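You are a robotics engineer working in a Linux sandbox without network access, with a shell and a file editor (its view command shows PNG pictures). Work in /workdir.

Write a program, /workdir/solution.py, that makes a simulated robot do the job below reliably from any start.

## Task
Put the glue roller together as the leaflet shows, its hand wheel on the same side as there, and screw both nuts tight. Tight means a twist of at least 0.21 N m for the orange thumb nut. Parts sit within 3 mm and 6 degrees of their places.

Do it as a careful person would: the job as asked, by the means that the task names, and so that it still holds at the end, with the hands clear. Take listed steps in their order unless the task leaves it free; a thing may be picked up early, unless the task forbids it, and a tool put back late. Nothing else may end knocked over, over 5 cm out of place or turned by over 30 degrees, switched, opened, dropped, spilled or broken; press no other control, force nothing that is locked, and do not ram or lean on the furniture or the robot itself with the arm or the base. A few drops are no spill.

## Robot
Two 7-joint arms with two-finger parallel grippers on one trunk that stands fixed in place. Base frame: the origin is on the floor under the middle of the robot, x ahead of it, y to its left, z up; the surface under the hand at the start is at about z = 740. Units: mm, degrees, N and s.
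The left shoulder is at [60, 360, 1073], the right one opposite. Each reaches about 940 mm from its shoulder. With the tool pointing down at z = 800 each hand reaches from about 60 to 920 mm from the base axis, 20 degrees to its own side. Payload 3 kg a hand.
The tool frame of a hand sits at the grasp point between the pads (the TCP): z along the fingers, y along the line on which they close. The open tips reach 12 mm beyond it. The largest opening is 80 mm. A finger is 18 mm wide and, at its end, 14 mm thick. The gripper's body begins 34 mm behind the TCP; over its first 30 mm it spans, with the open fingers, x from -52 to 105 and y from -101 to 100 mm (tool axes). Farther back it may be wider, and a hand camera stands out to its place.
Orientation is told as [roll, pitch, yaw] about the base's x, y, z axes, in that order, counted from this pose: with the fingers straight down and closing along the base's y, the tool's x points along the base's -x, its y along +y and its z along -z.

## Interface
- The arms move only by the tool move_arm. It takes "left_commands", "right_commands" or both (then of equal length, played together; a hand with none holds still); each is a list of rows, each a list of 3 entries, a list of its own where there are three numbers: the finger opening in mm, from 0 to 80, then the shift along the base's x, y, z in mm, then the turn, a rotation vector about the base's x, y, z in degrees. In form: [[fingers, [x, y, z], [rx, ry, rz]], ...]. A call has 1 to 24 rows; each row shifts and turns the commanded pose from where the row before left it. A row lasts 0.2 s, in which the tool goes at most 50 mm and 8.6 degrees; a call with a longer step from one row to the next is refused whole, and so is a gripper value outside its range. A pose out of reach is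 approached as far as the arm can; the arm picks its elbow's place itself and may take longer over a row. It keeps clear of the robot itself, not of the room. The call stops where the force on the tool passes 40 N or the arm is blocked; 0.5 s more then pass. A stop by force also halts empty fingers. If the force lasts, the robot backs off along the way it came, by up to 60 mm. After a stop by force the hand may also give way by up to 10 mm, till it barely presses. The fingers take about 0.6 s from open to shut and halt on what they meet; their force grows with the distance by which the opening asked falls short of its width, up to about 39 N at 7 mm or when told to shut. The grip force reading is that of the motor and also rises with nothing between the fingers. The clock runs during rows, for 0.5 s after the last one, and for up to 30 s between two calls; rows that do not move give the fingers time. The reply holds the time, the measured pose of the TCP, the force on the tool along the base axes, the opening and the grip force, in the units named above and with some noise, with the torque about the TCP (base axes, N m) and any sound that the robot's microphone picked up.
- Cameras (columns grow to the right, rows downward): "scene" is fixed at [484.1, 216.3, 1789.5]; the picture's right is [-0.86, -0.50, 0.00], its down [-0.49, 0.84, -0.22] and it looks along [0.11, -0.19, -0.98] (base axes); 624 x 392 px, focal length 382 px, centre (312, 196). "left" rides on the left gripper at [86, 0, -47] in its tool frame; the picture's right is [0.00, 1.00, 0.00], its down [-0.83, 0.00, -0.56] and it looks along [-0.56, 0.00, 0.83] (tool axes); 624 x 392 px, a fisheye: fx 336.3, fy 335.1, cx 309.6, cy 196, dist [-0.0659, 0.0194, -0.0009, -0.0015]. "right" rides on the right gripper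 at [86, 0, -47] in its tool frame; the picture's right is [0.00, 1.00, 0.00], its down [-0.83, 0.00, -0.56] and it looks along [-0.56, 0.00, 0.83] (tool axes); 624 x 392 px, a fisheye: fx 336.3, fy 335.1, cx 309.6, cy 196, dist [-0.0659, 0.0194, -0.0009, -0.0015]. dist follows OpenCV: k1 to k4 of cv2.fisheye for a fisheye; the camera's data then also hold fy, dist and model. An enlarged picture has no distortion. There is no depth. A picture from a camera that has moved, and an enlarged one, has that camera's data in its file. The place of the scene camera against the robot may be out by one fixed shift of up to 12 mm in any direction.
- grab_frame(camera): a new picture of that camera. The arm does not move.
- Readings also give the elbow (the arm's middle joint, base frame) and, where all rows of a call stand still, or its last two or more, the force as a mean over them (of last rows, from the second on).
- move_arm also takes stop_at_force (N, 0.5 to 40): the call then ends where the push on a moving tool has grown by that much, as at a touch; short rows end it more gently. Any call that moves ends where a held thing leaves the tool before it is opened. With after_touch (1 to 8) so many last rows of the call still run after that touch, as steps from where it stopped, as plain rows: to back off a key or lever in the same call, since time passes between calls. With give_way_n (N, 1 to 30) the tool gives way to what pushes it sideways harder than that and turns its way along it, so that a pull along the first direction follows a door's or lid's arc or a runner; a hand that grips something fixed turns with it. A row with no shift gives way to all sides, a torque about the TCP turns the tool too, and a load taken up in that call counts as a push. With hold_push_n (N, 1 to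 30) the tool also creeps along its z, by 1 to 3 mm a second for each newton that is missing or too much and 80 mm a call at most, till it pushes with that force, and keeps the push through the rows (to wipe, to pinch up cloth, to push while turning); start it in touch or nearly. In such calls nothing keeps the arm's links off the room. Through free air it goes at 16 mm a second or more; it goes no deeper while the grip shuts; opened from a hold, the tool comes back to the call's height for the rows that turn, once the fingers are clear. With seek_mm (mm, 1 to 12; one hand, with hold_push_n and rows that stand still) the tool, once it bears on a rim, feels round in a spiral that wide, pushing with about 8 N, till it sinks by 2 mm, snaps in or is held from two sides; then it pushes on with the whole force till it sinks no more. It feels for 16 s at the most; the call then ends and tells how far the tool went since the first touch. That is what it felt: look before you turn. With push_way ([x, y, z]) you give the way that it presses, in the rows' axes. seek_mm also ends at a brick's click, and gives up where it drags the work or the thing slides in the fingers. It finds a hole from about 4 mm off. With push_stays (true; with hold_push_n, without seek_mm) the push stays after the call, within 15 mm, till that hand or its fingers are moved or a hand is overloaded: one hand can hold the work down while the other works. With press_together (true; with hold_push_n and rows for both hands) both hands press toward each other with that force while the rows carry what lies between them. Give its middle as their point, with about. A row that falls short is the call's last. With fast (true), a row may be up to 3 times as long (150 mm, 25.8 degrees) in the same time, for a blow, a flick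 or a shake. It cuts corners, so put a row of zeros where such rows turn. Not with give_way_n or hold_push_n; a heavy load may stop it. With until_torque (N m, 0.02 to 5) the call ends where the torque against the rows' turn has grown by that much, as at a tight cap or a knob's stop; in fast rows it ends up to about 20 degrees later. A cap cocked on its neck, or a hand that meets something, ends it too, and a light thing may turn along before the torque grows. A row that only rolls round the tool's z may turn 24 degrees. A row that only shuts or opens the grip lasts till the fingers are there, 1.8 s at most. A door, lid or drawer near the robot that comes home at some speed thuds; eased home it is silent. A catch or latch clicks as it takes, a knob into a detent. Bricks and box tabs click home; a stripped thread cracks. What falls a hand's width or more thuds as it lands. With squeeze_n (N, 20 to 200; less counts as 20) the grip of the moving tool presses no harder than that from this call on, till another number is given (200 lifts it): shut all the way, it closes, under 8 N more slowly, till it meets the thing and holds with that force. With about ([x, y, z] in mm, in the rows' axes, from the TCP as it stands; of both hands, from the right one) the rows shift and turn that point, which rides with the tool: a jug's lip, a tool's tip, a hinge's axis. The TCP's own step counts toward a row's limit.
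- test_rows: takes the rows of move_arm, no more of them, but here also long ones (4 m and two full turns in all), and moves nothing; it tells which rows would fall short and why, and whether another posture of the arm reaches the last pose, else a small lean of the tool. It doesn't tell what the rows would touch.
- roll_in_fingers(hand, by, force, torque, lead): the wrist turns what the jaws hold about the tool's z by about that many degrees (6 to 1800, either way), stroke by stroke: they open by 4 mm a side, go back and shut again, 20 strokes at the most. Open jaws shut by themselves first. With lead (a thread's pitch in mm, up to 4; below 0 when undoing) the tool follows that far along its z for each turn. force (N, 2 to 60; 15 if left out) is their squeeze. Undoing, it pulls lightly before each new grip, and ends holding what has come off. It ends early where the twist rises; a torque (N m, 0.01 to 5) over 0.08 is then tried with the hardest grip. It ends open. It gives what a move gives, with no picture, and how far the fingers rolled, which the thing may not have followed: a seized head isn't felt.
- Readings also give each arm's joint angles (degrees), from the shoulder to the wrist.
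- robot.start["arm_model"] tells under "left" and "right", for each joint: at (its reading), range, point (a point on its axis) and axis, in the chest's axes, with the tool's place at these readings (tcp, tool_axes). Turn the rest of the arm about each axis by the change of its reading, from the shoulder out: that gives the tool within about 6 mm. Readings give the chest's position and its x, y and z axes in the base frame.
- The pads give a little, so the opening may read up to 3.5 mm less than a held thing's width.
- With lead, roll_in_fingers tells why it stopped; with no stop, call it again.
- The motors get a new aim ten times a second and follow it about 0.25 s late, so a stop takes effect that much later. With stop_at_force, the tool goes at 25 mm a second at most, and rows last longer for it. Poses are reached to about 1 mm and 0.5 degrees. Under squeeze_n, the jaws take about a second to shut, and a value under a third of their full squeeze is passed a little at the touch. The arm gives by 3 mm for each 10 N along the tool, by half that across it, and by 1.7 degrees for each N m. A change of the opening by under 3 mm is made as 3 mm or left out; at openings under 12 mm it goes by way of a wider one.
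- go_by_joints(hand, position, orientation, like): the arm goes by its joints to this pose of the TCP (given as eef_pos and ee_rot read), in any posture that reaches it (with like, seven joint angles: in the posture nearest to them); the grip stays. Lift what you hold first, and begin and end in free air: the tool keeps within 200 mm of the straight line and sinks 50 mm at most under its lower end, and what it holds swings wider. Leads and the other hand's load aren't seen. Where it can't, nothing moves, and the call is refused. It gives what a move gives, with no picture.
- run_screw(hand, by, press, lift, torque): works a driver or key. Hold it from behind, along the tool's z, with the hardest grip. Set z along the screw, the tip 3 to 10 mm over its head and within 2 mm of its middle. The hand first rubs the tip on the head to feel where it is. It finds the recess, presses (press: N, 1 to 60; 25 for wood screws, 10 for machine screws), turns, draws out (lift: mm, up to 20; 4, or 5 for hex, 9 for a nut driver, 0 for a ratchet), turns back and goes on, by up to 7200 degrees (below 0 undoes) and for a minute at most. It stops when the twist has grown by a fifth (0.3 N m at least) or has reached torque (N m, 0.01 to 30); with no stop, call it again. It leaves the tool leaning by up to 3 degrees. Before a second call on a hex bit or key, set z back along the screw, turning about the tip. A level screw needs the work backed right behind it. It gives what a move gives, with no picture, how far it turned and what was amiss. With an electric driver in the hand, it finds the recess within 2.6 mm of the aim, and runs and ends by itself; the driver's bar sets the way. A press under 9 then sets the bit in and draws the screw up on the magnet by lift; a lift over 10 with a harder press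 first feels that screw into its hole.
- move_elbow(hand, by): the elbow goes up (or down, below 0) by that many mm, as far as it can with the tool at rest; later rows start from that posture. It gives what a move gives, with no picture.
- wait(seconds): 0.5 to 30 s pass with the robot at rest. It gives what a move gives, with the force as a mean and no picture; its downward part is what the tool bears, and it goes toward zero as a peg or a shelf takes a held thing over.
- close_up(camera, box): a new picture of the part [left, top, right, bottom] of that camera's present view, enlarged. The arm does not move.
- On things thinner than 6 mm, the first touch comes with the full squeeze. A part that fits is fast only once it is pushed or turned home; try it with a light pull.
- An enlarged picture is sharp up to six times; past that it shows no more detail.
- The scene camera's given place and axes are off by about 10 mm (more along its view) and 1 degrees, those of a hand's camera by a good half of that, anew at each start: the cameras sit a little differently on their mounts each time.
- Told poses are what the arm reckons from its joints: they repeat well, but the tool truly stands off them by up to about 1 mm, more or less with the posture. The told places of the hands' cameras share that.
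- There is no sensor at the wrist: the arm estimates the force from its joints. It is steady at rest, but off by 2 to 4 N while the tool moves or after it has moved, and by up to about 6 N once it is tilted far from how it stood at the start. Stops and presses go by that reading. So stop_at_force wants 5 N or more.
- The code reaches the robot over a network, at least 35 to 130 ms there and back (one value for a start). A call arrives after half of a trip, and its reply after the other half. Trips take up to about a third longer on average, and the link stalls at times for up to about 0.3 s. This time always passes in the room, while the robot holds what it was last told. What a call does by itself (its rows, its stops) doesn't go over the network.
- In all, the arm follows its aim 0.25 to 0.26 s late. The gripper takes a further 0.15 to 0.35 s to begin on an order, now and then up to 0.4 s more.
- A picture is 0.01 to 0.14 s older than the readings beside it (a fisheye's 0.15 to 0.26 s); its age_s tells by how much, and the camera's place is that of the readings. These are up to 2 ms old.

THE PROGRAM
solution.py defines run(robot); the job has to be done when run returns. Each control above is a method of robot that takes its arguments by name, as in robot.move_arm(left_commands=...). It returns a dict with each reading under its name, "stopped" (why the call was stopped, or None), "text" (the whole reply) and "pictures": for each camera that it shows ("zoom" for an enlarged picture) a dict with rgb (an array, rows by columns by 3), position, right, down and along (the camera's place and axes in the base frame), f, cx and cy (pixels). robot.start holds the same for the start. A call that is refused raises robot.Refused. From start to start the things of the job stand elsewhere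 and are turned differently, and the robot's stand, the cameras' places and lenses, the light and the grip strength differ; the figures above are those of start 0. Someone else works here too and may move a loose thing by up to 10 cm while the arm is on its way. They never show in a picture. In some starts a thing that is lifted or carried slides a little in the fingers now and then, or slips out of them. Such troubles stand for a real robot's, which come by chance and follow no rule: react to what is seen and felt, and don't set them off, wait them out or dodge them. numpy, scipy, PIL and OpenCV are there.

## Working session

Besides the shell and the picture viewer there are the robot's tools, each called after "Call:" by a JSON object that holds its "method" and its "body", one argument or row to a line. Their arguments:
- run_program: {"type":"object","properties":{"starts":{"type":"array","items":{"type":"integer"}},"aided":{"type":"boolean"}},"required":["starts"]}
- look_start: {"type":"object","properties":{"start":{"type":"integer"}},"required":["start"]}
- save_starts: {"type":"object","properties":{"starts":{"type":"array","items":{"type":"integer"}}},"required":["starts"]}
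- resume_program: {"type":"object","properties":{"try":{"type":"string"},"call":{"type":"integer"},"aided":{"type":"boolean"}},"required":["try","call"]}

Start 0 reads:
time: 0.0
left_eef_pos: [579.9, 196.9, 1042.7]
left_ee_rot: [0.0, 0.0, -0.1]
left_contact_force: [0.0, 0.0, 0.0]
left_moment: [0.0, 0.0, 0.0]
left_finger_gap: 79.9
left_grip_force: 0.0
left_joint angles: [12.2, 1.2, 5.2, 121.5, -0.1, 57.4, 17.4]
left_elbow: [144.9, 334.2, 1387.0]
right_eef_pos: [625.9, -211.6, 1041.3]
right_ee_rot: [0.0, 0.0, 0.0]
right_contact_force: [0.0, 0.0, 0.0]
right_moment: [0.0, 0.0, 0.0]
right_finger_gap: 79.9
right_grip_force: 0.1
right_joint angles: [9.7, 7.9, 5.2, 113.0, -0.8, 59.1, 15.3]
right_elbow: [182.0, -331.8, 1375.1]
chest position: [0.0, -0.1, 1073.3]
chest axes: [[1.0, -0.0004, 0.0], [0.0004, 1.0, 0.0], [0.0, 0.0, 1.0]]
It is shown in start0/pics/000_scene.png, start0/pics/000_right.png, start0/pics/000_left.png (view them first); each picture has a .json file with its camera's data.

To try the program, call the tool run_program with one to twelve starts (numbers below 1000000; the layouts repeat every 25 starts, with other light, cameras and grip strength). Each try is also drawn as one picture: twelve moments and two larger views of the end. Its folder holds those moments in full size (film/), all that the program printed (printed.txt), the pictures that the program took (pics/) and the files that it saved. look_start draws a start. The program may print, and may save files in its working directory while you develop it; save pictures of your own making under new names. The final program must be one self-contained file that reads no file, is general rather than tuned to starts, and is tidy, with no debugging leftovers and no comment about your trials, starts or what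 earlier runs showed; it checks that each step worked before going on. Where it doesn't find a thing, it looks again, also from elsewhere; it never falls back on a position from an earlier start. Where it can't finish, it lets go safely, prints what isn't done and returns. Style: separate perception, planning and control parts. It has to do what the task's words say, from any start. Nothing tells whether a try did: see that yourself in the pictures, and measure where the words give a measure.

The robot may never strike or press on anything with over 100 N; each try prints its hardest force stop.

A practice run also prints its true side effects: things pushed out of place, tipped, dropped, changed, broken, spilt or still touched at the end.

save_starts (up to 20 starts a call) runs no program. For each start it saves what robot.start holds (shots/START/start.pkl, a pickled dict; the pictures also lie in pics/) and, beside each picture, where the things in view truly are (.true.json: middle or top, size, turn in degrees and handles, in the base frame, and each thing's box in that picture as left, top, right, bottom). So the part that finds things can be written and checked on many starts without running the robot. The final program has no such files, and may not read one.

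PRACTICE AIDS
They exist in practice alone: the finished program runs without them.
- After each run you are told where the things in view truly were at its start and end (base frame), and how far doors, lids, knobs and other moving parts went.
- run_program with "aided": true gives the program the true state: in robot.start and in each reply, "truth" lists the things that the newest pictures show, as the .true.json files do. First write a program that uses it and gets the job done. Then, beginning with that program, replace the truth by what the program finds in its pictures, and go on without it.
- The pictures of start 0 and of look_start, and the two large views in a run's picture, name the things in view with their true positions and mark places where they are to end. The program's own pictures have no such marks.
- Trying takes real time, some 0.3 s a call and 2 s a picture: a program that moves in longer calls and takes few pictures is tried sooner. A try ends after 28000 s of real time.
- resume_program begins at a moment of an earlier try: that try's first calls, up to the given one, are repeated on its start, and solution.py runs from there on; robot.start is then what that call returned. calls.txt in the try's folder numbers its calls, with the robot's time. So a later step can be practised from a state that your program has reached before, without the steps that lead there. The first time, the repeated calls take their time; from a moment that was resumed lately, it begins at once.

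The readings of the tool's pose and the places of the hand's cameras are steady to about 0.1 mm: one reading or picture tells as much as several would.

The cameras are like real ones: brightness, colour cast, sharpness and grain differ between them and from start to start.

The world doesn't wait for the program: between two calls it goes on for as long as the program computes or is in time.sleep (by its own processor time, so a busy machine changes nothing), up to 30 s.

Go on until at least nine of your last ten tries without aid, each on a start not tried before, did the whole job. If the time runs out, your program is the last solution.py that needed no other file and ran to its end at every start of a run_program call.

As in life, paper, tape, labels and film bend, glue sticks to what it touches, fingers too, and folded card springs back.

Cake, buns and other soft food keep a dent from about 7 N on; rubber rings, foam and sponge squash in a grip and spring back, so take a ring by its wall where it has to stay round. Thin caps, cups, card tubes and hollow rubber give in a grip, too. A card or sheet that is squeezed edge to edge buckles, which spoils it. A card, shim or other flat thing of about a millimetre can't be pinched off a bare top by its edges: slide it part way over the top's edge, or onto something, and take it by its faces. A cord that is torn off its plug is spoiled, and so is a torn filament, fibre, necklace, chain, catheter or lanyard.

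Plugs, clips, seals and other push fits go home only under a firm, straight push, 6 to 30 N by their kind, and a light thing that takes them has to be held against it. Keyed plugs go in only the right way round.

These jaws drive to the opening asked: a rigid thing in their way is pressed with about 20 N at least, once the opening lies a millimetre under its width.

```bash
cd /workdir; ls -laR . | head -60; cat start0/pics/*.json; python3 -V; nproc; free -g; pip list 2>/dev/null
```

```text
.:
total 16
drwxr-xr-x  4 agent agent 4096 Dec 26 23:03 .
drwxr-xr-x 22 root  root  4096 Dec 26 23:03 ..
drwxr-xr-x  2 agent agent 4096 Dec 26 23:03 pics
drwxr-xr-x  3 agent agent 4096 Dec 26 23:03 start0

./pics:
total 8
drwxr-xr-x 2 agent agent 4096 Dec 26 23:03 .
drwxr-xr-x 4 agent agent 4096 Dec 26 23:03 ..

./start0:
total 12
drwxr-xr-x 3 agent agent 4096 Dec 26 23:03 .
drwxr-xr-x 4 agent agent 4096 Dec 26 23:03 ..
drwxr-xr-x 2 agent agent 4096 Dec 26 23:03 pics

./start0/pics:
total 1096
drwxr-xr-x 2 agent agent   4096 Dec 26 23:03 .
drwxr-xr-x 3 agent agent   4096 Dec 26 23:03 ..
-rw-r--r-- 1 agent agent    271 Jan  1  1970 000_left.json
-rw-r--r-- 1 agent agent 355966 Jan  1  1970 000_left.png
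-rw-r--r-- 1 agent agent    268 Jan  1  1970 000_right.json
-rw-r--r-- 1 agent agent 341128 Jan  1  1970 000_right.png
-rw-r--r-- 1 agent agent    195 Jan  1  1970 000_scene.json
-rw-r--r-- 1 agent agent 399311 Jan  1  1970 000_scene.png
{"position": [493.8, 197.0, 1090.9], "right": [0.0006, 1.0, 0.0014], "down": [0.8276, -0.0013, 0.5614], "along": [0.5614, 0.0009, -0.8276], "f": 336.3, "cx": 309.6, "cy": 196.0, "fy": 335.1, "dist": [-0.0659, 0.0194, -0.0009, -0.0015], "model": "fisheye", "age_s": 0.219}{"position": [540.2, -211.1, 1088.6], "right": [0.0, 1.0, 0.0009], "down": [0.8273, -0.0006, 0.5618], "along": [0.5618, 0.0008, -0.8273], "f": 336.3, "cx": 309.6, "cy": 196.0, "fy": 335.1, "dist": [-0.0659, 0.0194, -0.0009, -0.0015], "model": "fisheye", "age_s": 0.17}{"position": [484.1, 216.3, 1789.5], "right": [-0.8647, -0.5023, 0.0], "down": [-0.49, 0.8437, -0.2194], "along": [0.1102, -0.1897, -0.9756], "f": 382.4, "cx": 312.0, "cy": 196.0, "age_s": 0.094}Python 3.13.15
2
               total        used        free      shared  buff/cache   available
Mem:               3           0           3           0           0           3
Swap:              0           0           0
```

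View /workdir/start0/pics/000_scene.png

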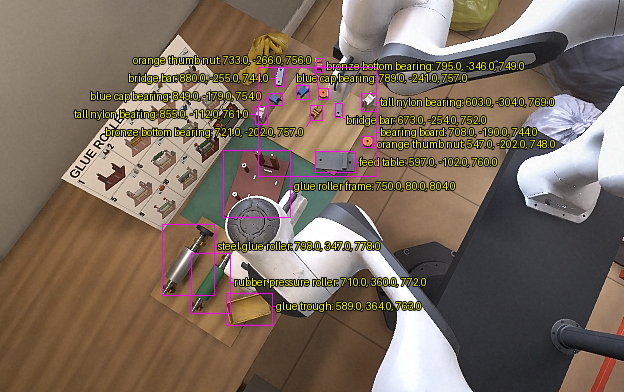

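View /workdir/start0/pics/000_right.png

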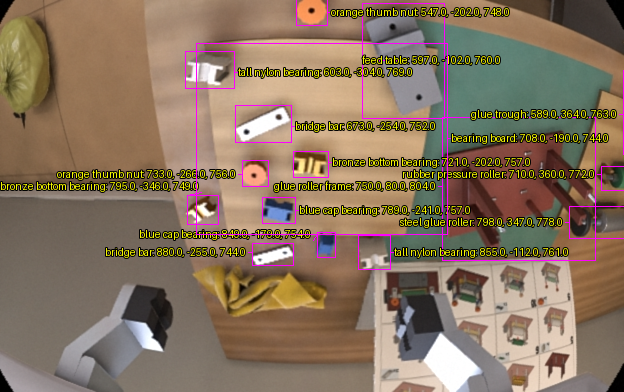

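View /workdir/start0/pics/000_left.png

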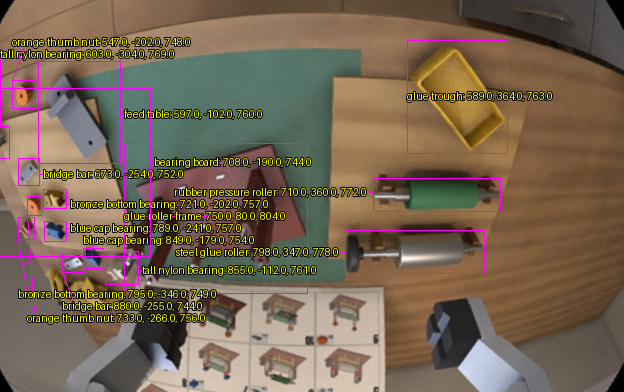

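Call:
{"method": "save_starts", "body": {
  "starts": [0,1,2,3,4,5,6,7,8,9,10,11,12,13,14,15,16,17,18,19]
}}

```text
shots/0: start.pkl, pics/000_scene.true.json, pics/000_right.true.json, pics/000_left.true.json
shots/1: start.pkl, pics/000_scene.true.json, pics/000_right.true.json, pics/000_left.true.json
shots/2: start.pkl, pics/000_scene.true.json, pics/000_right.true.json, pics/000_left.true.json
shots/3: start.pkl, pics/000_scene.true.json, pics/000_right.true.json, pics/000_left.true.json
shots/4: start.pkl, pics/000_scene.true.json, pics/000_right.true.json, pics/000_left.true.json
shots/5: start.pkl, pics/000_scene.true.json, pics/000_right.true.json, pics/000_left.true.json
shots/6: start.pkl, pics/000_scene.true.json, pics/000_right.true.json, pics/000_left.true.json
shots/7: start.pkl, pics/000_scene.true.json, pics/000_right.true.json, pics/000_left.true.json
shots/8: start.pkl, pics/000_scene.true.json, pics/000_right.true.json, pics/000_left.true.json
shots/9: start.pkl, pics/000_scene.true.json, pics/000_right.true.json, pics/000_left.true.json
shots/10: start.pkl, pics/000_scene.true.json, pics/000_right.true.json, pics/000_left.true.json
shots/11: start.pkl, pics/000_scene.true.json, pics/000_right.true.json, pics/000_left.true.json
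shots/12: start.pkl, pics/000_scene.true.json, pics/000_right.true.json, pics/000_left.true.json
shots/13: start.pkl, pics/000_scene.true.json, pics/000_right.true.json, pics/000_left.true.json
shots/14: start.pkl, pics/000_scene.true.json, pics/000_right.true.json, pics/000_left.true.json
shots/15: start.pkl, pics/000_scene.true.json, pics/000_right.true.json, pics/000_left.true.json
shots/16: start.pkl, pics/000_scene.true.json, pics/000_right.true.json, pics/000_left.true.json
shots/17: start.pkl, pics/000_scene.true.json, pics/000_right.true.json, pics/000_left.true.json
shots/18: start.pkl, pics/000_scene.true.json, pics/000_right.true.json, pics/000_left.true.json
shots/19: start.pkl, pics/000_scene.true.json, pics/000_right.true.json, pics/000_left.true.json
```

Call:
{"method": "look_start", "body": {
  "start": 1
}}

```text
time: 0.0
left_eef_pos: [564.1, 121.3, 1002.3]
left_ee_rot: [0.0, 0.0, 0.0]
left_contact_force: [0.0, 0.0, 0.0]
left_moment: [0.0, 0.0, 0.0]
left_finger_gap: 80.2
left_grip_force: 0.0
left_joint angles: [20.4, 6.1, 5.1, 121.6, -0.7, 52.4, 25.8]
left_elbow: [165.1, 313.0, 1379.1]
right_eef_pos: [467.0, -252.3, 1047.8]
right_ee_rot: [0.0, 0.0, 0.0]
right_contact_force: [0.0, 0.0, 0.0]
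right_moment: [0.0, 0.0, 0.0]
right_finger_gap: 80.2
right_grip_force: 0.1
right_joint angles: [8.1, -20.5, 6.5, 143.9, 2.7, 56.6, 12.6]
right_elbow: [24.8, -356.1, 1398.0]
chest position: [0.1, 0.1, 1072.9]
chest axes: [[1.0, 0.0, 0.0], [0.0, 1.0, 0.0], [0.0, 0.0, 1.0]]
pictures: runs/002_start1/pics/000_scene.png, runs/002_start1/pics/000_right.png, runs/002_start1/pics/000_left.png
```

```bash
cd /workdir; cat shots/0/pics/000_scene.true.json; echo; ls -R shots/0 runs; python3 -c "
import pickle
d=pickle.load(open('shots/0/start.pkl','rb'))
for k,v in d.items():
    if k=='pictures':
        for c,p in v.items(): print(c,{a:(b if a!='rgb' else b.shape) for a,b in p.items()})
    else: print(k,repr(v))
"; python3 -c "import cv2,scipy,numpy,PIL;print(cv2.__version__,scipy.__version__,numpy.__version__,PIL.__version__)"; python3 -c "import matplotlib"; python3 -c "import torch"; which gcc g++ cc
```

```text
{"time_s": 0.0, "things": [{"name": "glue roller frame", "centre": [750.0, 80.0, 804.0], "size": [200.0, 140.0, 128.0], "yaw": 106.0, "tilt": 0, "foot_top_z": [740.0, 868.0], "box": [223, 150, 290, 217]}, {"name": "glue trough", "centre": [589.0, 364.0, 763.0], "size": [108.0, 58.0, 30.0], "yaw": 46.0, "tilt": 0, "foot_top_z": [748.0, 778.0], "box": [226, 293, 272, 325]}, {"name": "steel glue roller", "centre": [798.0, 347.0, 778.0], "size": [198.0, 50.0, 50.0], "yaw": -90.0, "tilt": 0, "foot_top_z": [753.0, 803.0], "box": [162, 224, 214, 295]}, {"name": "rubber pressure roller", "centre": [710.0, 360.0, 772.0], "size": [172.0, 36.0, 36.0], "yaw": -90.0, "tilt": 0, "foot_top_z": [754.0, 790.0], "box": [191, 253, 230, 313]}, {"name": "bronze bottom bearing", "centre": [795.0, -346.0, 749.0], "size": [19.0, 36.0, 18.0], "yaw": 30.0, "tilt": 0, "foot_top_z": [740.0, 758.0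], "box": [316, 58, 322, 72]}, {"name": "tall nylon bearing", "centre": [855.0, -112.0, 761.0], "size": [19.0, 36.0, 43.0], "yaw": 15.0, "tilt": 0, "foot_top_z": [740.0, 783.0], "box": [255, 106, 267, 124]}, {"name": "blue cap bearing", "centre": [849.0, -179.0, 754.0], "size": [19.0, 36.0, 17.0], "yaw": 83.0, "tilt": 17, "foot_top_z": [740.0, 767.0], "box": [268, 93, 282, 105]}, {"name": "bridge bar", "centre": [673.0, -254.0, 752.0], "size": [18.0, 60.0, 8.0], "yaw": -155.0, "tilt": 0, "foot_top_z": [748.0, 756.0], "box": [335, 103, 342, 117]}, {"name": "bronze bottom bearing", "centre": [721.0, -202.0, 757.0], "size": [19.0, 36.0, 18.0], "yaw": 172.0, "tilt": 0, "foot_top_z": [748.0, 766.0], "box": [310, 105, 322, 120]}, {"name": "tall nylon bearing", "centre": [603.0, -304.0, 769.0], "size": [19.0, 36.0, 43.0], "yaw": -13.0, "tilt": 0, "foot_top_z": [748.0, 791.0], "box": [361, 93, 376, 111]}, {"name": "blue cap bearing", "centre": [789.0, -241.0, 757.0], "size": [19.0, 36.0, 17.0], "yaw": 167.0, "tilt": 0, "foot_top_z": [748.0, 765.0], "box": [296, 85, 309, 99]}, {"name": "bridge bar", "centre": [880.0, -255.0, 744.0], "size": [18.0, 60.0, 8.0], "yaw": -157.0, "tilt": 0, "foot_top_z": [740.0, 748.0], "box": [275, 67, 284, 86]}, {"name": "feed table", "centre": [597.0, -102.0, 760.0], "size": [112.0, 52.0, 24.0], "yaw": 26.0, "tilt": 0, "foot_top_z": [748.0, 772.0], "box": [315, 151, 355, 172]}, {"name": "orange thumb nut", "centre": [733.0, -266.0, 756.0], "size": [30.0, 30.0, 17.0], "yaw": 134.0, "tilt": 0, "foot_top_z": [748.0, 765.0], "box": [318, 88, 328, 99]}, {"name": "orange thumb nut", "centre": [547.0, -202.0, 748.0], "size": [30.0, 30.0, 17.0], "yaw": 146.0, "tilt": 0, "foot_top_z": [740.0, 757.0], "box": [362, 136, 373, 147]}, {"name": "bearing board", "centre":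 [708.0, -190.0, 744.0], "size": [250.0, 260.0, 8.0], "yaw": -90.0, "tilt": 0, "foot_top_z": [740.0, 748.0], "box": [258, 67, 376, 176]}]}
runs:
002_start1

runs/002_start1:
pics

runs/002_start1/pics:
000_left.json
000_left.png
000_right.json
000_right.png
000_scene.json
000_scene.png

shots/0:
pics
start.pkl

shots/0/pics:
000_left.json
000_left.png
000_left.true.json
000_right.json
000_right.png
000_right.true.json
000_scene.json
000_scene.png
000_scene.true.json
stopped None
text 'time: 0.0\nleft_eef_pos: [579.9, 196.9, 1042.7]\nleft_ee_rot: [0.0, 0.0, -0.1]\nleft_contact_force: [0.0, 0.0, 0.0]\nleft_moment: [0.0, 0.0, 0.0]\nleft_finger_gap: 79.9\nleft_grip_force: 0.0\nleft_joint angles: [12.2, 1.2, 5.2, 121.5, -0.1, 57.4, 17.4]\nleft_elbow: [144.9, 334.2, 1387.0]\nright_eef_pos: [625.9, -211.6, 1041.3]\nright_ee_rot: [0.0, 0.0, 0.0]\nright_contact_force: [0.0, 0.0, 0.0]\nright_moment: [0.0, 0.0, 0.0]\nright_finger_gap: 79.9\nright_grip_force: 0.1\nright_joint angles: [9.7, 7.9, 5.2, 113.0, -0.8, 59.1, 15.3]\nright_elbow: [182.0, -331.8, 1375.1]\nchest position: [0.0, -0.1, 1073.3]\nchest axes: [[1.0, -0.0004, 0.0], [0.0004, 1.0, 0.0], [0.0, 0.0, 1.0]]'
time 0.0
left_eef_pos [579.9, 196.9, 1042.7]
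left_ee_rot [0.0, 0.0, -0.1]
left_contact_force [0.0, 0.0, 0.0]
left_moment [0.0, 0.0, 0.0]
left_finger_gap 79.9
left_grip_force 0.0
left_joint angles [12.2, 1.2, 5.2, 121.5, -0.1, 57.4, 17.4]
left_elbow [144.9, 334.2, 1387.0]
right_eef_pos [625.9, -211.6, 1041.3]
right_ee_rot [0.0, 0.0, 0.0]
right_contact_force [0.0, 0.0, 0.0]
right_moment [0.0, 0.0, 0.0]
right_finger_gap 79.9
right_grip_force 0.1
right_joint angles [9.7, 7.9, 5.2, 113.0, -0.8, 59.1, 15.3]
right_elbow [182.0, -331.8, 1375.1]
chest position [0.0, -0.1, 1073.3]
chest axes [[1.0, -0.0004, 0.0], [0.0004, 1.0, 0.0], [0.0, 0.0, 1.0]]
scene {'position': array([ 484.1,  216.3, 1789.5]), 'right': array([-0.8647, -0.5023,  0.    ]), 'down': array([-0.49  ,  0.8437, -0.2194]), 'along': array([ 0.1102, -0.1897, -0.9756]), 'f': 382.4, 'cx': 312.0, 'cy': 196.0, 'age_s': 0.094, 'rgb': (392, 624, 3)}
right {'position': array([ 540.2, -211.1, 1088.6]), 'right': array([0.e+00, 1.e+00, 9.e-04]), 'down': array([ 8.273e-01, -6.000e-04,  5.618e-01]), 'along': array([ 5.618e-01,  8.000e-04, -8.273e-01]), 'f': 336.3, 'cx': 309.6, 'cy': 196.0, 'fy': 335.1, 'dist': array([-0.0659,  0.0194, -0.0009, -0.0015]), 'model': 'fisheye', 'age_s': 0.17, 'rgb': (392, 624, 3)}
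left {'position': array([ 493.8,  197. , 1090.9]), 'right': array([6.0e-04, 1.0e+00, 1.4e-03]), 'down': array([ 0.8276, -0.0013,  0.5614]), 'along': array([ 0.5614,  0.0009, -0.8276]), 'f': 336.3, 'cx': 309.6, 'cy': 196.0, 'fy': 335.1, 'dist': array([-0.0659,  0.0194, -0.0009, -0.0015]), 'model': 'fisheye', 'age_s': 0.219, 'rgb': (392, 624, 3)}
arm_model {'left': {'at': [12.19, 1.16, 5.23, 121.47, -0.14, 57.38, 17.44], 'range': [[-164.0, 164.0], [-99.0, 99.0], [-164.0, 164.0], [6.0, 174.0], [-164.0, 164.0], [-33.0, 179.0], [-209.0, 119.0]], 'point': [[60.0, 360.0, 0.0], [60.0, 360.0, 0.0], [66.2, 358.7, 315.9], [144.9, 334.0, 314.3], [495.9, 223.6, 176.7], [495.9, 223.6, 176.7], [579.8, 197.2, 69.7]], 'axis': [[0.0, 0.0, -1.0], [0.2112, 0.9774, 0.0], [-0.0197, 0.0043, -0.9998], [0.2993, 0.9541, -0.0018], [-0.8033, 0.2531, 0.5391], [0.3006, 0.9537, 0.0003], [-0.0001, -0.0002, 1.0]], 'slides': [False, False, False, False, False, False, False], 'tcp': [579.8, 197.2, -30.3], 'tool_axes': [[-1.0, 0.0009, -0.0001], [0.0009, 1.0, 0.0002], [0.0001, 0.0002, -1.0]]}, 'right': {'at': [9.74, 7.94, 5.19, 112.98, -0.84, 59.1, 15.32], 'range': [[-164.0, 164.0], [-99.0, 99.0], [-164.0, 164.0], [6.0, 174.0], [-164.0, 164.0], [-33.0, 179.0], [-209.0, 119.0]], 'point': [[60.0, -360.0, 0.0], [60.0, -360.0, 0.0], [103.0, -352.6, 313.0], [181.9, -331.5, 301.6], [540.9, -234.5, 175.3], [540.9, -234.5, 175.3], [625.9, -211.2, 68.3]], 'axis': [[0.0, 0.0, 1.0], [-0.1691, 0.9856, 0.0], [0.1361, 0.0234, 0.9904], [-0.2568, 0.9664, 0.0125], [0.8277, 0.2266, -0.5133], [-0.2641, 0.9645, 0.0], [0.0003, 0.0, -1.0]], 'slides': [False, False, False, False, False, False, False], 'tcp': [625.9, -211.2, -31.7], 'tool_axes': [[-1.0, 0.0002, -0.0003], [0.0002, 1.0, 0.0], [0.0003, 0.0, -1.0]]}}
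4.12.0 1.16.1 2.3.5 12.3.0Traceback (most recent call last):
  File "<string>", line 1, in <module>
    import matplotlib
ModuleNotFoundError: No module named 'matplotlib'
Traceback (most recent call last):
  File "<string>", line 1, in <module>
    import torch
ModuleNotFoundError: No module named 'torch'
which: no gcc in (/usr/local/sbin:/usr/local/bin:/usr/sbin:/usr/bin:/sbin:/bin)
which: no g++ in (/usr/local/sbin:/usr/local/bin:/usr/sbin:/usr/bin:/sbin:/bin)
which: no cc in (/usr/local/sbin:/usr/local/bin:/usr/sbin:/usr/bin:/sbin:/bin)
```

View /workdir/runs/002_start1/pics/000_scene.png

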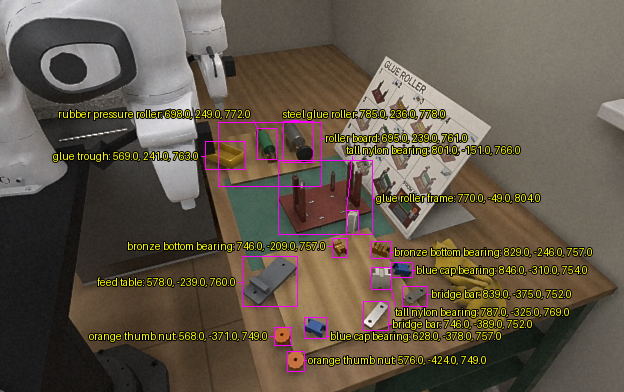

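Call:
{"method": "save_starts", "body": {
  "starts": [20,21,22,23,24,25,26,27,50,51]
}}

```text
shots/20: start.pkl, pics/000_scene.true.json, pics/000_right.true.json, pics/000_left.true.json
shots/21: start.pkl, pics/000_scene.true.json, pics/000_right.true.json, pics/000_left.true.json
shots/22: start.pkl, pics/000_scene.true.json, pics/000_right.true.json, pics/000_left.true.json
shots/23: start.pkl, pics/000_scene.true.json, pics/000_right.true.json, pics/000_left.true.json
shots/24: start.pkl, pics/000_scene.true.json, pics/000_right.true.json, pics/000_left.true.json
shots/25: start.pkl, pics/000_scene.true.json, pics/000_right.true.json, pics/000_left.true.json
shots/26: start.pkl, pics/000_scene.true.json, pics/000_right.true.json, pics/000_left.true.json
shots/27: start.pkl, pics/000_scene.true.json, pics/000_right.true.json, pics/000_left.true.json
shots/50: start.pkl, pics/000_scene.true.json, pics/000_right.true.json, pics/000_left.true.json
shots/51: start.pkl, pics/000_scene.true.json, pics/000_right.true.json, pics/000_left.true.json
```

```bash
cd /workdir; mkdir -p tmp; cat > sheet.py <<'E'
import cv2,sys,numpy as np
def sheet(files,out,cols=3,scale=1,labels=None):
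    ims=[]
    for i,f in enumerate(files):
        im=cv2.imread(f) if isinstance(f,str) else f
        if scale!=1: im=cv2.resize(im,None,fx=scale,fy=scale,interpolation=cv2.INTER_AREA if scale<1 else cv2.INTER_CUBIC)
        im=im.copy()
        t=labels[i] if labels else (f[-40:] if isinstance(f,str) else str(i))
        cv2.putText(im,t,(3,14),0,0.45,(0,0,0),3);cv2.putText(im,t,(3,14),0,0.45,(0,255,255),1)
        ims.append(im)
    h=max(i.shape[0] for i in ims);w=max(i.shape[1] for i in ims)
    rows=(len(ims)+cols-1)//cols
    S=np.zeros((rows*h,cols*w,3),np.uint8)
    for i,im in enumerate(ims):
        r,c=divmod(i,cols);S[r*h:r*h+im.shape[0],c*w:c*w+im.shape[1]]=im
    cv2.imwrite(out,S)
if __name__=='__main__':
    sheet(sys.argv[4:],sys.argv[1],int(sys.argv[2]),float(sys.argv[3]))
E
python3 sheet.py tmp/a.png 3 1 shots/{0..11}/pics/000_scene.png;python3 sheet.py tmp/b.png 3 1 shots/{12..19}/pics/000_scene.png
```

```text
(no output)
```

View /workdir/tmp/a.png

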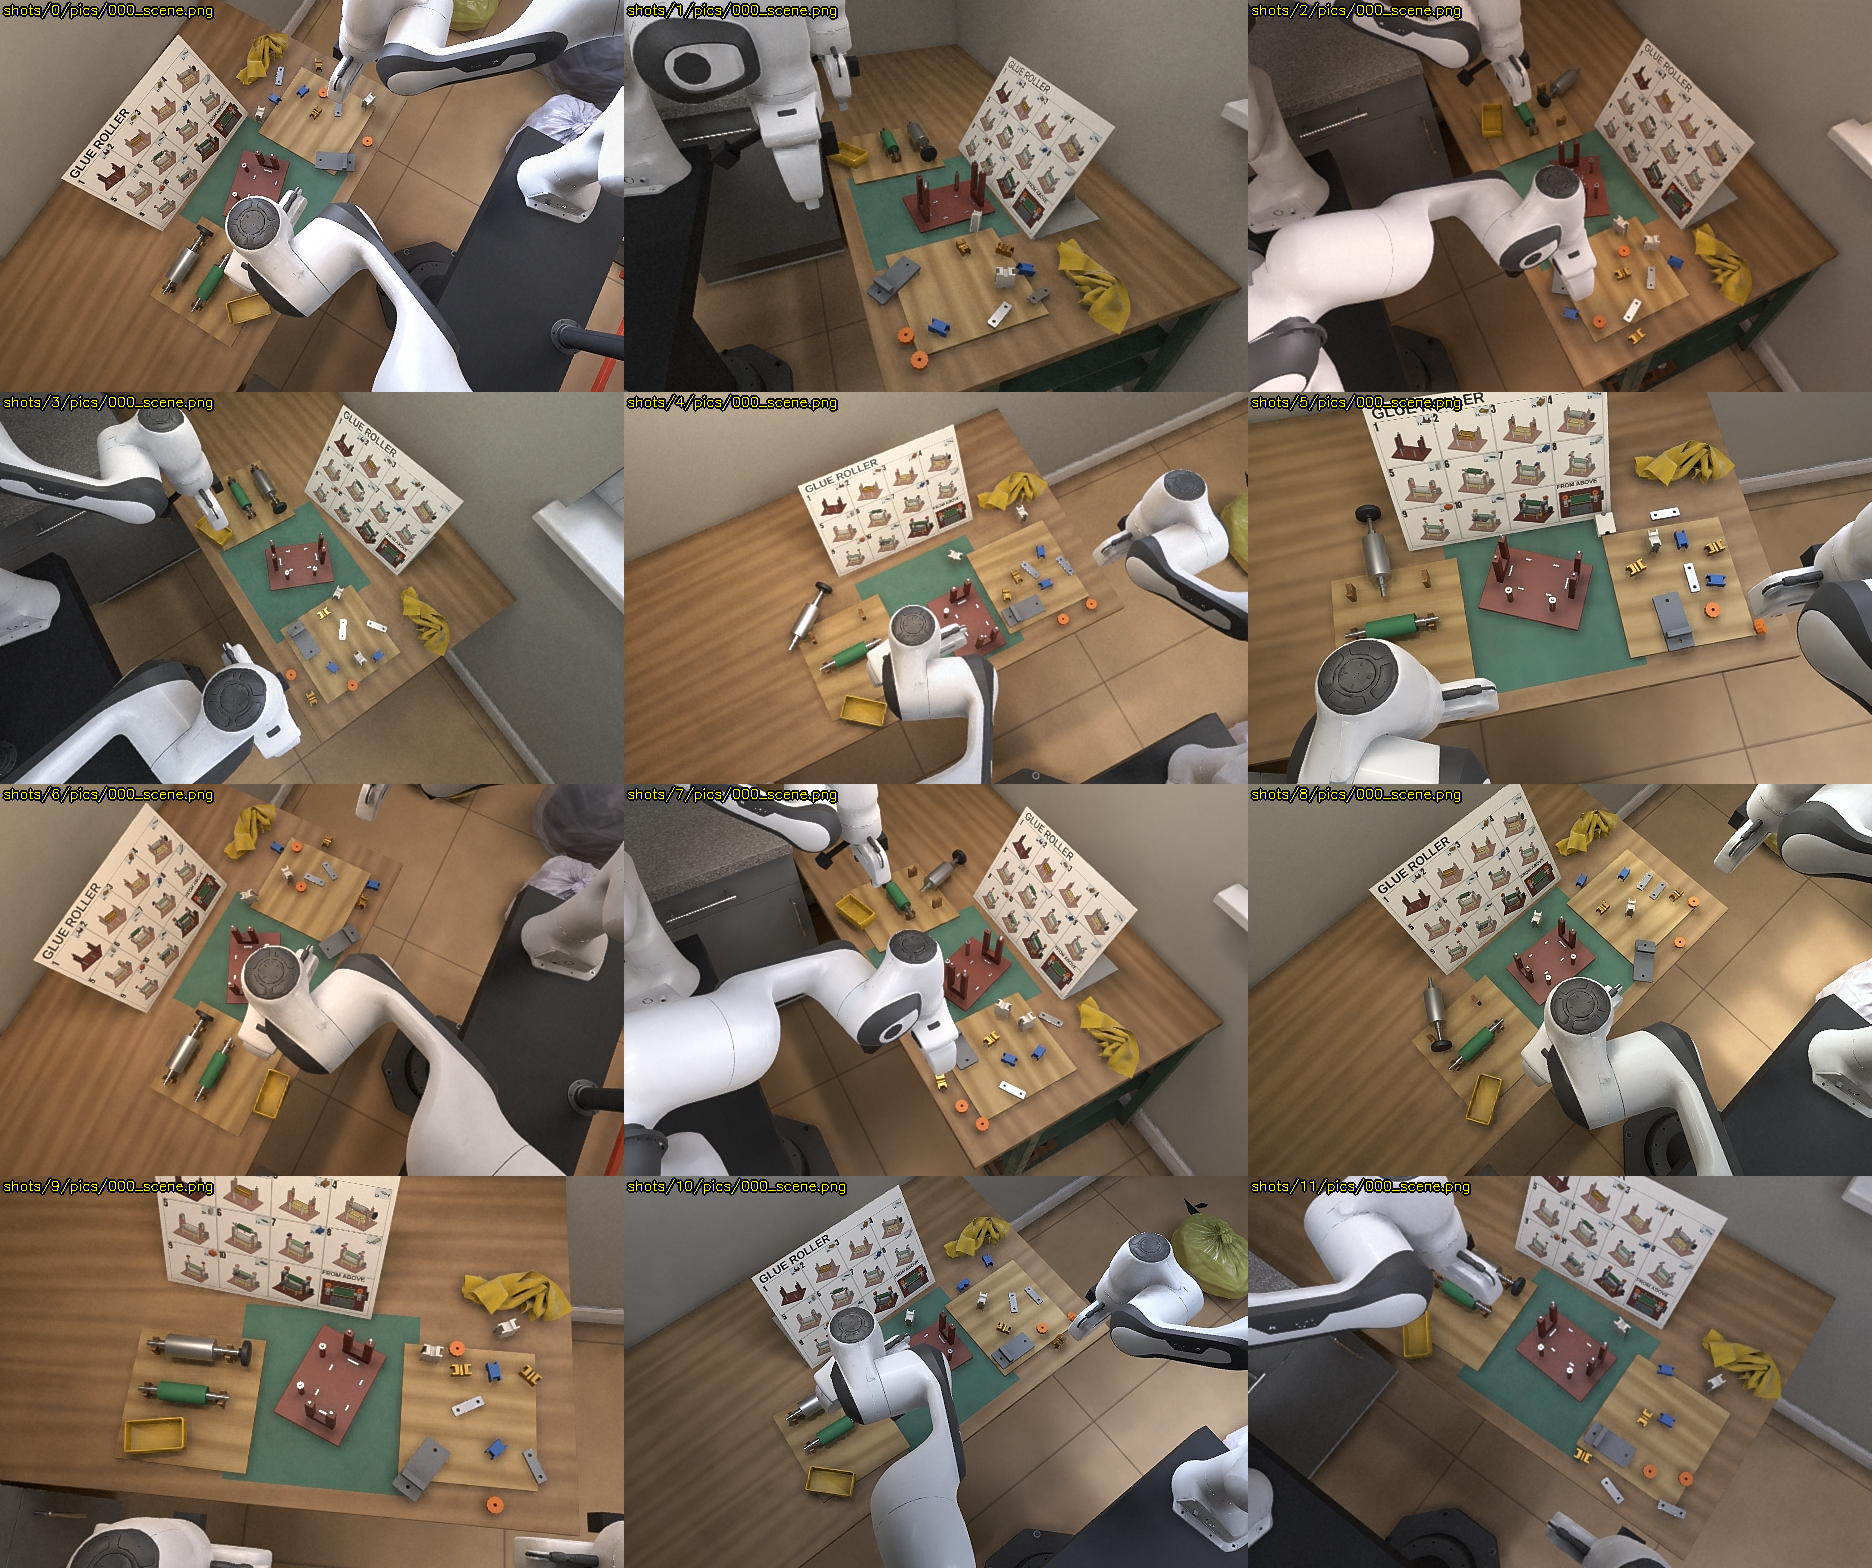

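```bash
cd /workdir; cat > tab.py <<'E'
import json,glob,sys
def things(s):
    out={}
    for f in glob.glob(f'shots/{s}/pics/*.true.json'):
        for t in json.load(open(f))['things']:
            out[(t['name'],tuple(t['centre']))]=t
    return list(out.values())
if __name__=='__main__':
  import collections
  D=collections.defaultdict(list)
  for s in list(range(28))+[50,51]:
    for t in things(s): D[t['name']].append((s,t))
  for n,L in D.items():
    print(n,len(L),set(tuple(t['size']) for s,t in L), set(k for s,t in L for k in t))
    print('  ',' | '.join(f"{s}:{t['centre'][0]:.0f},{t['centre'][1]:.0f},{t['centre'][2]:.0f} y{t['yaw']:.0f}"+(f" T{t['tilt']}" if t.get('tilt') else '') for s,t in L))
E
python3 tab.py
```

```text
glue roller frame 30 {(200.0, 140.0, 128.0)} {'tilt', 'size', 'name', 'box', 'centre', 'yaw', 'foot_top_z'}
   0:750,80,804 y106 | 1:770,-49,804 y-178 | 2:748,38,804 y71 | 3:789,26,804 y-24 | 4:658,-23,804 y-178 | 5:740,-16,804 y-114 | 6:742,84,804 y-63 | 7:759,0,804 y-160 | 8:740,-22,804 y-93 | 9:794,-79,804 y157 | 10:746,-38,804 y-93 | 11:740,-27,804 y-95 | 12:749,-8,804 y-104 | 13:738,-20,804 y-90 | 14:742,-17,804 y-96 | 15:746,29,804 y149 | 16:774,-20,804 y-110 | 17:738,30,804 y-90 | 18:665,-70,804 y6 | 19:740,-28,804 y-109 | 20:756,-77,804 y-78 | 21:770,4,804 y-90 | 22:791,-89,804 y-82 | 23:774,-14,804 y-78 | 24:738,30,804 y-90 | 25:750,80,804 y106 | 26:770,-49,804 y-178 | 27:748,38,804 y71 | 50:750,80,804 y106 | 51:770,-49,804 y-178
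glue trough 30 {(108.0, 58.0, 30.0)} {'tilt', 'size', 'name', 'box', 'centre', 'yaw', 'foot_top_z'}
   0:589,364,763 y46 | 1:569,241,763 y126 | 2:625,355,763 y-113 | 3:625,268,763 y-71 | 4:566,318,762 y-127 T7 | 5:552,198,761 y-107 T8 | 6:542,348,760 y97 T8 | 7:580,327,763 y-73 | 8:600,332,763 y121 | 9:663,233,763 y99 | 10:621,350,763 y-135 | 11:574,283,763 y41 T7 | 12:545,367,761 y113 T9 | 13:609,360,763 y167 | 14:599,235,763 y33 | 15:605,313,763 y-172 | 16:567,293,762 y118 T8 | 17:652,432,763 y90 | 18:596,245,763 y128 | 19:568,363,763 y68 | 20:610,147,763 y-16 | 21:575,244,763 y158 | 22:625,308,763 y83 | 23:611,223,763 y115 | 24:579,331,763 y-148 | 25:589,364,763 y46 | 26:570,241,763 y126 | 27:625,356,763 y-113 | 50:589,364,763 y46 | 51:570,241,763 y126
steel glue roller 30 {(198.0, 50.0, 50.0)} {'tilt', 'size', 'name', 'box', 'centre', 'yaw', 'foot_top_z'}
   0:798,347,778 y-90 | 1:785,236,778 y-91 | 2:874,393,767 y-152 T8 | 3:842,307,778 y-93 | 4:857,354,768 y-50 T7 | 5:862,283,769 y6 T2 | 6:785,351,778 y-90 | 7:865,337,769 y23 T2 | 8:845,281,769 y152 T9 | 9:834,177,778 y-92 | 10:805,252,778 y-94 | 11:800,250,778 y-87 | 12:825,340,769 y-145 T8 | 13:908,224,763 y38 T87 | 14:791,255,778 y-94 | 15:825,274,770 y-81 T9 | 16:798,247,778 y-90 | 17:875,387,769 y30 T8 | 18:792,252,778 y-97 | 19:864,344,766 y-127 T4 | 20:789,178,778 y-89 | 21:785,257,778 y-89 | 22:835,233,770 y-153 T9 | 23:860,277,769 y-21 T8 | 24:792,297,778 y-94 | 25:798,347,778 y-90 | 26:785,235,778 y-91 | 27:874,394,767 y-152 T8 | 50:798,347,778 y-90 | 51:785,235,778 y-91
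rubber pressure roller 30 {(172.0, 36.0, 36.0)} {'tilt', 'size', 'name', 'box', 'centre', 'yaw', 'foot_top_z'}
   0:710,360,772 y-90 | 1:698,249,772 y-91 | 2:721,336,772 y-91 | 3:755,325,772 y-93 | 4:711,290,772 y-89 | 5:702,264,772 y-89 | 6:697,364,772 y-90 | 7:709,314,772 y-89 | 8:710,260,772 y-90 | 9:746,192,772 y-92 | 10:718,270,772 y-94 | 11:712,259,772 y-87 | 12:685,296,772 y-93 | 13:695,293,772 y-108 | 14:704,275,772 y-94 | 15:704,309,772 y-93 | 16:710,260,772 y-90 | 17:718,350,772 y-97 | 18:706,275,772 y-97 | 19:700,295,772 y-89 | 20:701,189,772 y-89 | 21:696,268,772 y-89 | 22:701,221,772 y-100 | 23:705,259,772 y-88 | 24:705,315,772 y-94 | 25:710,360,772 y-90 | 26:698,249,772 y-91 | 27:720,336,772 y-91 | 50:710,360,772 y-90 | 51:698,249,772 y-91
bronze bottom bearing 60 {(19.0, 36.0, 18.0)} {'tilt', 'size', 'name', 'box', 'centre', 'yaw', 'foot_top_z'}
   0:795,-346,749 y30 | 0:721,-202,757 y172 | 1:746,-209,757 y6 | 1:829,-246,757 y42 | 2:670,-398,749 y101 | 2:720,-248,757 y-95 | 3:763,-147,757 y-90 | 3:600,-327,749 y-10 | 4:680,-158,757 y-110 | 4:713,-209,757 y-90 | 5:738,-218,757 y-162 | 5:750,-385,757 y10 | 6:737,-349,749 y-178 | 6:564,-222,752 y-170 T28 | 7:700,-202,757 y-81 | 7:540,-236,749 y-15 | 8:752,-232,757 y-179 | 8:638,-407,757 y177 | 9:840,-451,757 y139 | 9:839,-322,757 y-174 | 10:684,-249,757 y119 | 10:566,-344,753 y-167 T32 | 11:565,-193,749 y-171 | 11:713,-259,757 y-90 | 12:713,-197,757 y-90 | 12:754,-335,757 y-48 | 13:713,-197,757 y-90 | 13:852,-263,754 y-68 T14 | 14:739,-197,757 y-173 | 14:547,-365,749 y-101 | 15:684,-150,757 y-6 | 15:583,-379,754 y-11 T15 | 16:700,-228,757 y-87 | 16:854,-318,753 y144 T30 | 17:685,-159,757 y-174 | 17:580,-258,757 y152 | 18:809,-450,749 y74 | 18:748,-258,757 y-87 | 19:740,-193,757 y-94 | 19:706,-397,757 y143 | 20:713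,-247,757 y-90 | 20:854,-365,753 y-54 T30 | 21:739,-210,757 y-106 | 21:619,-348,757 y84 | 22:634,-503,749 y70 | 22:736,-343,757 y-114 | 23:756,-422,755 y45 T20 | 23:713,-318,757 y5 | 24:793,-397,749 y-90 | 24:539,-258,749 y-120 | 25:795,-346,749 y30 | 25:721,-202,757 y172 | 26:746,-209,757 y6 | 26:829,-246,757 y42 | 27:670,-398,749 y101 | 27:720,-248,757 y-95 | 50:795,-346,749 y30 | 50:721,-202,757 y172 | 51:746,-209,757 y6 | 51:829,-246,757 y42
tall nylon bearing 60 {(19.0, 36.0, 43.0)} {'tilt', 'size', 'name', 'box', 'centre', 'yaw', 'foot_top_z'}
   0:855,-112,761 y15 | 0:603,-304,769 y-13 | 1:801,-151,766 y-35 T20 | 1:787,-325,769 y67 | 2:779,-133,769 y17 | 2:822,-211,769 y-116 | 3:830,-123,769 y120 | 3:771,-312,769 y-178 | 4:839,-80,761 y-45 | 4:875,-313,761 y-92 | 5:845,-179,753 y2 T80 | 5:781,-261,769 y-90 | 6:846,-86,766 y127 T20 | 6:783,-190,769 y56 | 7:766,-149,769 y32 | 7:796,-209,769 y-90 | 8:851,-77,761 y-150 | 8:696,-279,769 y-144 | 9:863,-263,769 y175 | 9:927,-405,761 y24 | 10:857,-61,761 y43 | 10:778,-247,769 y-143 | 11:864,-99,761 y167 | 11:871,-347,761 y-117 | 12:768,-174,769 y155 | 12:676,-401,769 y-135 | 13:850,-119,761 y-58 | 13:774,-297,769 y-157 | 14:814,-205,769 y172 | 14:856,-289,766 y-100 T15 | 15:796,-147,769 y-90 | 15:814,-196,769 y155 | 16:835,-187,769 y-129 | 16:829,-255,769 y-24 | 17:875,-58,761 y132 | 17:686,-229,769 y89 | 18:842,-199,766 y82 T20 | 18:870,-328,761 y167 | 19:846,-199,766 y73 T20 | 19:767,-305,769 y153 | 20:796,-247,769 y-90 | 20:717,-420,769 y-50 | 21:877,-124,761 y28 | 21:796,-259,769 y-90 | 22:827,-254,769 y-75 | 22:799,-434,769 y-6 | 23:810,-133,755 y-71 T76 | 23:887,-366,761 y-92 | 24:838,-19,761 y-169 | 24:846,-324,766 y-89 T20 | 25:855,-112,761 y15 | 25:603,-304,769 y-13 | 26:801,-152,766 y-36 T20 | 26:787,-325,769 y67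 | 27:779,-133,769 y17 | 27:822,-211,769 y-115 | 50:855,-112,761 y15 | 50:603,-304,769 y-13 | 51:801,-152,766 y-36 T20 | 51:787,-325,769 y67
blue cap bearing 60 {(19.0, 36.0, 17.0)} {'tilt', 'size', 'name', 'box', 'centre', 'yaw', 'foot_top_z'}
   0:849,-179,754 y83 T17 | 0:789,-241,757 y167 | 1:846,-310,754 y-106 T20 | 1:628,-378,757 y-136 | 2:854,-278,752 y36 T30 | 2:561,-279,752 y47 T30 | 3:696,-291,757 y19 | 3:823,-336,757 y98 | 4:749,-306,757 y69 | 4:659,-270,757 y-3 | 5:781,-323,757 y-90 | 5:681,-366,757 y165 | 6:558,-283,749 y-79 | 6:858,-264,749 y83 | 7:780,-287,757 y-67 | 7:708,-268,757 y35 | 8:856,-254,749 y-161 | 8:784,-351,757 y-168 | 9:842,-383,757 y103 | 9:696,-388,757 y-134 | 10:857,-248,750 y4 T90 | 10:878,-353,749 y76 | 11:837,-240,757 y-157 | 11:738,-302,757 y-175 | 12:856,-274,749 y150 | 12:811,-319,757 y2 | 13:851,-349,752 y-159 T30 | 13:563,-362,752 y58 T31 | 14:765,-367,757 y118 | 14:819,-359,757 y-107 | 15:680,-326,757 y174 | 15:849,-333,754 y-111 T16 | 16:796,-321,757 y-90 | 16:624,-342,757 y-147 | 17:850,-322,753 y-87 T16 | 17:825,-272,757 y-120 | 18:842,-270,756 y51 T23 | 18:799,-370,757 y-116 | 19:848,-297,754 y-120 T16 | 19:849,-356,754 y-40 T17 | 20:562,-376,752 y64 T30 | 20:765,-421,757 y4 | 21:770,-365,757 y146 | 21:562,-410,753 y-90 T14 | 22:864,-406,749 y47 | 22:677,-371,757 y-9 | 23:869,-313,749 y91 | 23:833,-249,757 y159 | 24:866,-253,749 y42 | 24:739,-291,757 y-139 | 25:849,-179,754 y83 T17 | 25:789,-241,757 y167 | 26:845,-310,754 y-106 T20 | 26:628,-378,757 y-136 | 27:854,-278,752 y36 T30 | 27:561,-279,752 y47 T30 | 50:849,-178,754 y83 T17 | 50:789,-241,757 y167 | 51:845,-310,754 y-106 T20 | 51:628,-378,757 y-136
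bridge bar 60 {(18.0, 60.0, 8.0)} {'tilt', 'size', 'name', 'box', 'centre', 'yaw', 'foot_top_z'}
   0:673,-254,752 y-155 | 0:880,-255,744 y-157 | 1:839,-375,752 y110 T15 | 1:746,-389,752 y-59 | 2:777,-287,752 y146 | 2:693,-339,752 y-59 | 3:874,-265,752 y34 | 3:784,-217,752 y-39 | 4:715,-254,752 y110 | 4:683,-349,752 y-82 | 5:698,-322,752 y-90 | 5:850,-309,744 y0 | 6:713,-221,752 y-90 | 6:687,-266,752 y-121 | 7:864,-223,744 y29 | 7:673,-335,752 y-148 | 8:728,-379,752 y9 | 8:683,-383,752 y7 | 9:772,-337,752 y-152 | 9:672,-458,752 y116 | 10:729,-322,752 y-123 | 10:713,-383,752 y-90 | 11:581,-412,752 y-168 | 11:541,-287,744 y162 | 12:783,-256,752 y43 | 12:877,-355,744 y-93 | 13:693,-300,752 y-38 | 13:792,-382,752 y-168 | 14:714,-323,752 y-86 | 14:698,-407,752 y-4 | 15:547,-261,744 y177 | 15:634,-363,752 y-27 | 16:543,-312,744 y60 | 16:713,-383,752 y-90 | 17:713,-271,752 y-90 | 17:757,-345,752 y-21 | 18:668,-322,752 y53 | 18:775,-308,752 y-130 | 19:734,-254,752 y83 | 19:616,-373,752 y-102 | 20:639,-385,752 y86 | 20:571,-457,748 y-172 T36 | 21:692,-378,752 y-84 | 21:872,-360,744 y123 | 22:735,-398,752 y-78 | 22:561,-465,749 y-94 T10 | 23:756,-259,752 y6 | 23:681,-374,752 y-77 | 24:801,-264,752 y-151 | 24:690,-358,752 y97 | 25:673,-254,752 y-155 | 25:880,-255,744 y-157 | 26:839,-375,752 y110 T15 | 26:746,-389,752 y-59 | 27:777,-287,752 y146 | 27:693,-339,752 y-59 | 50:673,-254,752 y-155 | 50:880,-254,744 y-157 | 51:839,-375,752 y110 T15 | 51:746,-389,752 y-59
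feed table 30 {(112.0, 52.0, 24.0)} {'tilt', 'size', 'name', 'box', 'centre', 'yaw', 'foot_top_z'}
   0:597,-102,760 y26 | 1:578,-239,760 y30 T8 | 2:595,-180,760 y-124 | 3:670,-178,760 y-90 | 4:620,-178,760 y-90 | 5:618,-263,760 y2 | 6:567,-88,759 y62 T8 | 7:620,-178,760 y-90 | 8:569,-202,759 y129 T8 | 9:649,-256,760 y-34 | 10:620,-228,760 y-90 | 11:620,-228,760 y-90 | 12:612,-252,760 y159 | 13:609,-194,760 y-34 | 14:592,-254,760 y47 | 15:620,-178,760 y-90 | 16:570,-194,759 y-41 T7 | 17:583,-139,760 y66 | 18:620,-228,760 y-90 | 19:640,-248,760 y-100 | 20:577,-281,760 y-31 T8 | 21:604,-236,760 y-12 | 22:651,-258,760 y96 | 23:628,-197,760 y101 | 24:590,-140,760 y43 | 25:597,-102,760 y26 | 26:578,-239,760 y30 T8 | 27:595,-180,760 y-124 | 50:597,-102,760 y26 | 51:578,-239,760 y30 T8
orange thumb nut 60 {(30.0, 30.0, 17.0)} {'tilt', 'size', 'name', 'box', 'centre', 'yaw', 'foot_top_z'}
   0:733,-266,756 y134 | 0:547,-202,748 y146 | 1:568,-371,749 y-54 T7 | 1:576,-424,749 y96 T7 | 2:752,-197,756 y-21 | 2:608,-331,756 y166 | 3:587,-242,748 y45 | 3:714,-361,756 y-11 | 4:554,-354,748 y-172 | 4:551,-262,748 y73 | 5:623,-341,756 y89 | 5:575,-422,753 y150 T50 | 6:804,-285,756 y145 | 6:735,-180,756 y84 | 7:551,-312,748 y128 | 7:570,-369,749 y51 T7 | 8:589,-422,756 y68 | 8:538,-308,748 y-159 | 9:597,-387,748 y-52 | 9:880,-313,756 y-88 | 10:620,-330,756 y-90 | 10:597,-423,752 y-16 T47 | 11:620,-330,756 y-90 | 11:651,-402,756 y-70 | 12:669,-336,756 y-178 | 12:566,-406,751 y71 T43 | 13:733,-402,756 y-146 | 13:620,-390,756 y-90 | 14:697,-270,756 y158 | 14:620,-376,756 y-20 | 15:847,-269,749 y174 T7 | 15:741,-289,756 y-74 | 16:643,-413,756 y118 | 16:862,-374,748 y52 | 17:855,-199,748 y83 | 17:620,-340,756 y-90 | 18:549,-303,748 y-177 | 18:558,-420,748 y143 | 19:713,-340,756 y-20 | 19:544,-302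,748 y-79 | 20:822,-421,756 y-17 | 20:732,-314,756 y-25 | 21:547,-351,748 y-150 | 21:700,-302,756 y-105 | 22:546,-354,748 y149 | 22:592,-421,756 y-36 | 23:587,-328,756 y167 | 23:557,-414,748 y-65 | 24:651,-244,756 y117 | 24:617,-313,756 y-129 | 25:733,-266,756 y134 | 25:547,-202,748 y146 | 26:568,-372,749 y-54 T7 | 26:576,-424,749 y96 T7 | 27:752,-197,756 y-21 | 27:608,-331,756 y166 | 50:733,-266,756 y134 | 50:547,-202,748 y146 | 51:568,-372,749 y-54 T7 | 51:576,-424,749 y96 T7
bearing board 14 {(250.0, 260.0, 8.0)} {'tilt', 'size', 'name', 'box', 'centre', 'yaw', 'foot_top_z'}
   0:708,-190,744 y-90 | 2:708,-240,744 y-90 | 4:708,-240,744 y-90 | 9:758,-340,744 y-90 | 12:708,-290,744 y-90 | 17:708,-240,744 y-90 | 18:708,-290,744 y-90 | 19:708,-290,744 y-90 | 20:708,-340,744 y-90 | 21:708,-290,744 y-90 | 25:708,-190,744 y-90 | 26:708,-290,744 y-90 | 27:708,-240,744 y-90 | 50:708,-190,744 y-90
roller board 16 {(250.0, 260.0, 42.0)} {'tilt', 'size', 'name', 'box', 'centre', 'yaw', 'foot_top_z'}
   1:695,239,761 y-91 | 3:753,315,761 y-93 | 5:700,254,761 y-89 | 6:695,354,761 y-90 | 7:708,304,761 y-89 | 8:708,250,761 y-90 | 10:715,260,761 y-94 | 11:710,248,761 y-87 | 13:691,284,761 y-108 | 14:701,265,761 y-94 | 15:701,300,761 y-93 | 16:708,250,761 y-90 | 22:697,212,761 y-100 | 23:704,249,761 y-88 | 24:703,305,761 y-94 | 51:696,239,761 y-91
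```

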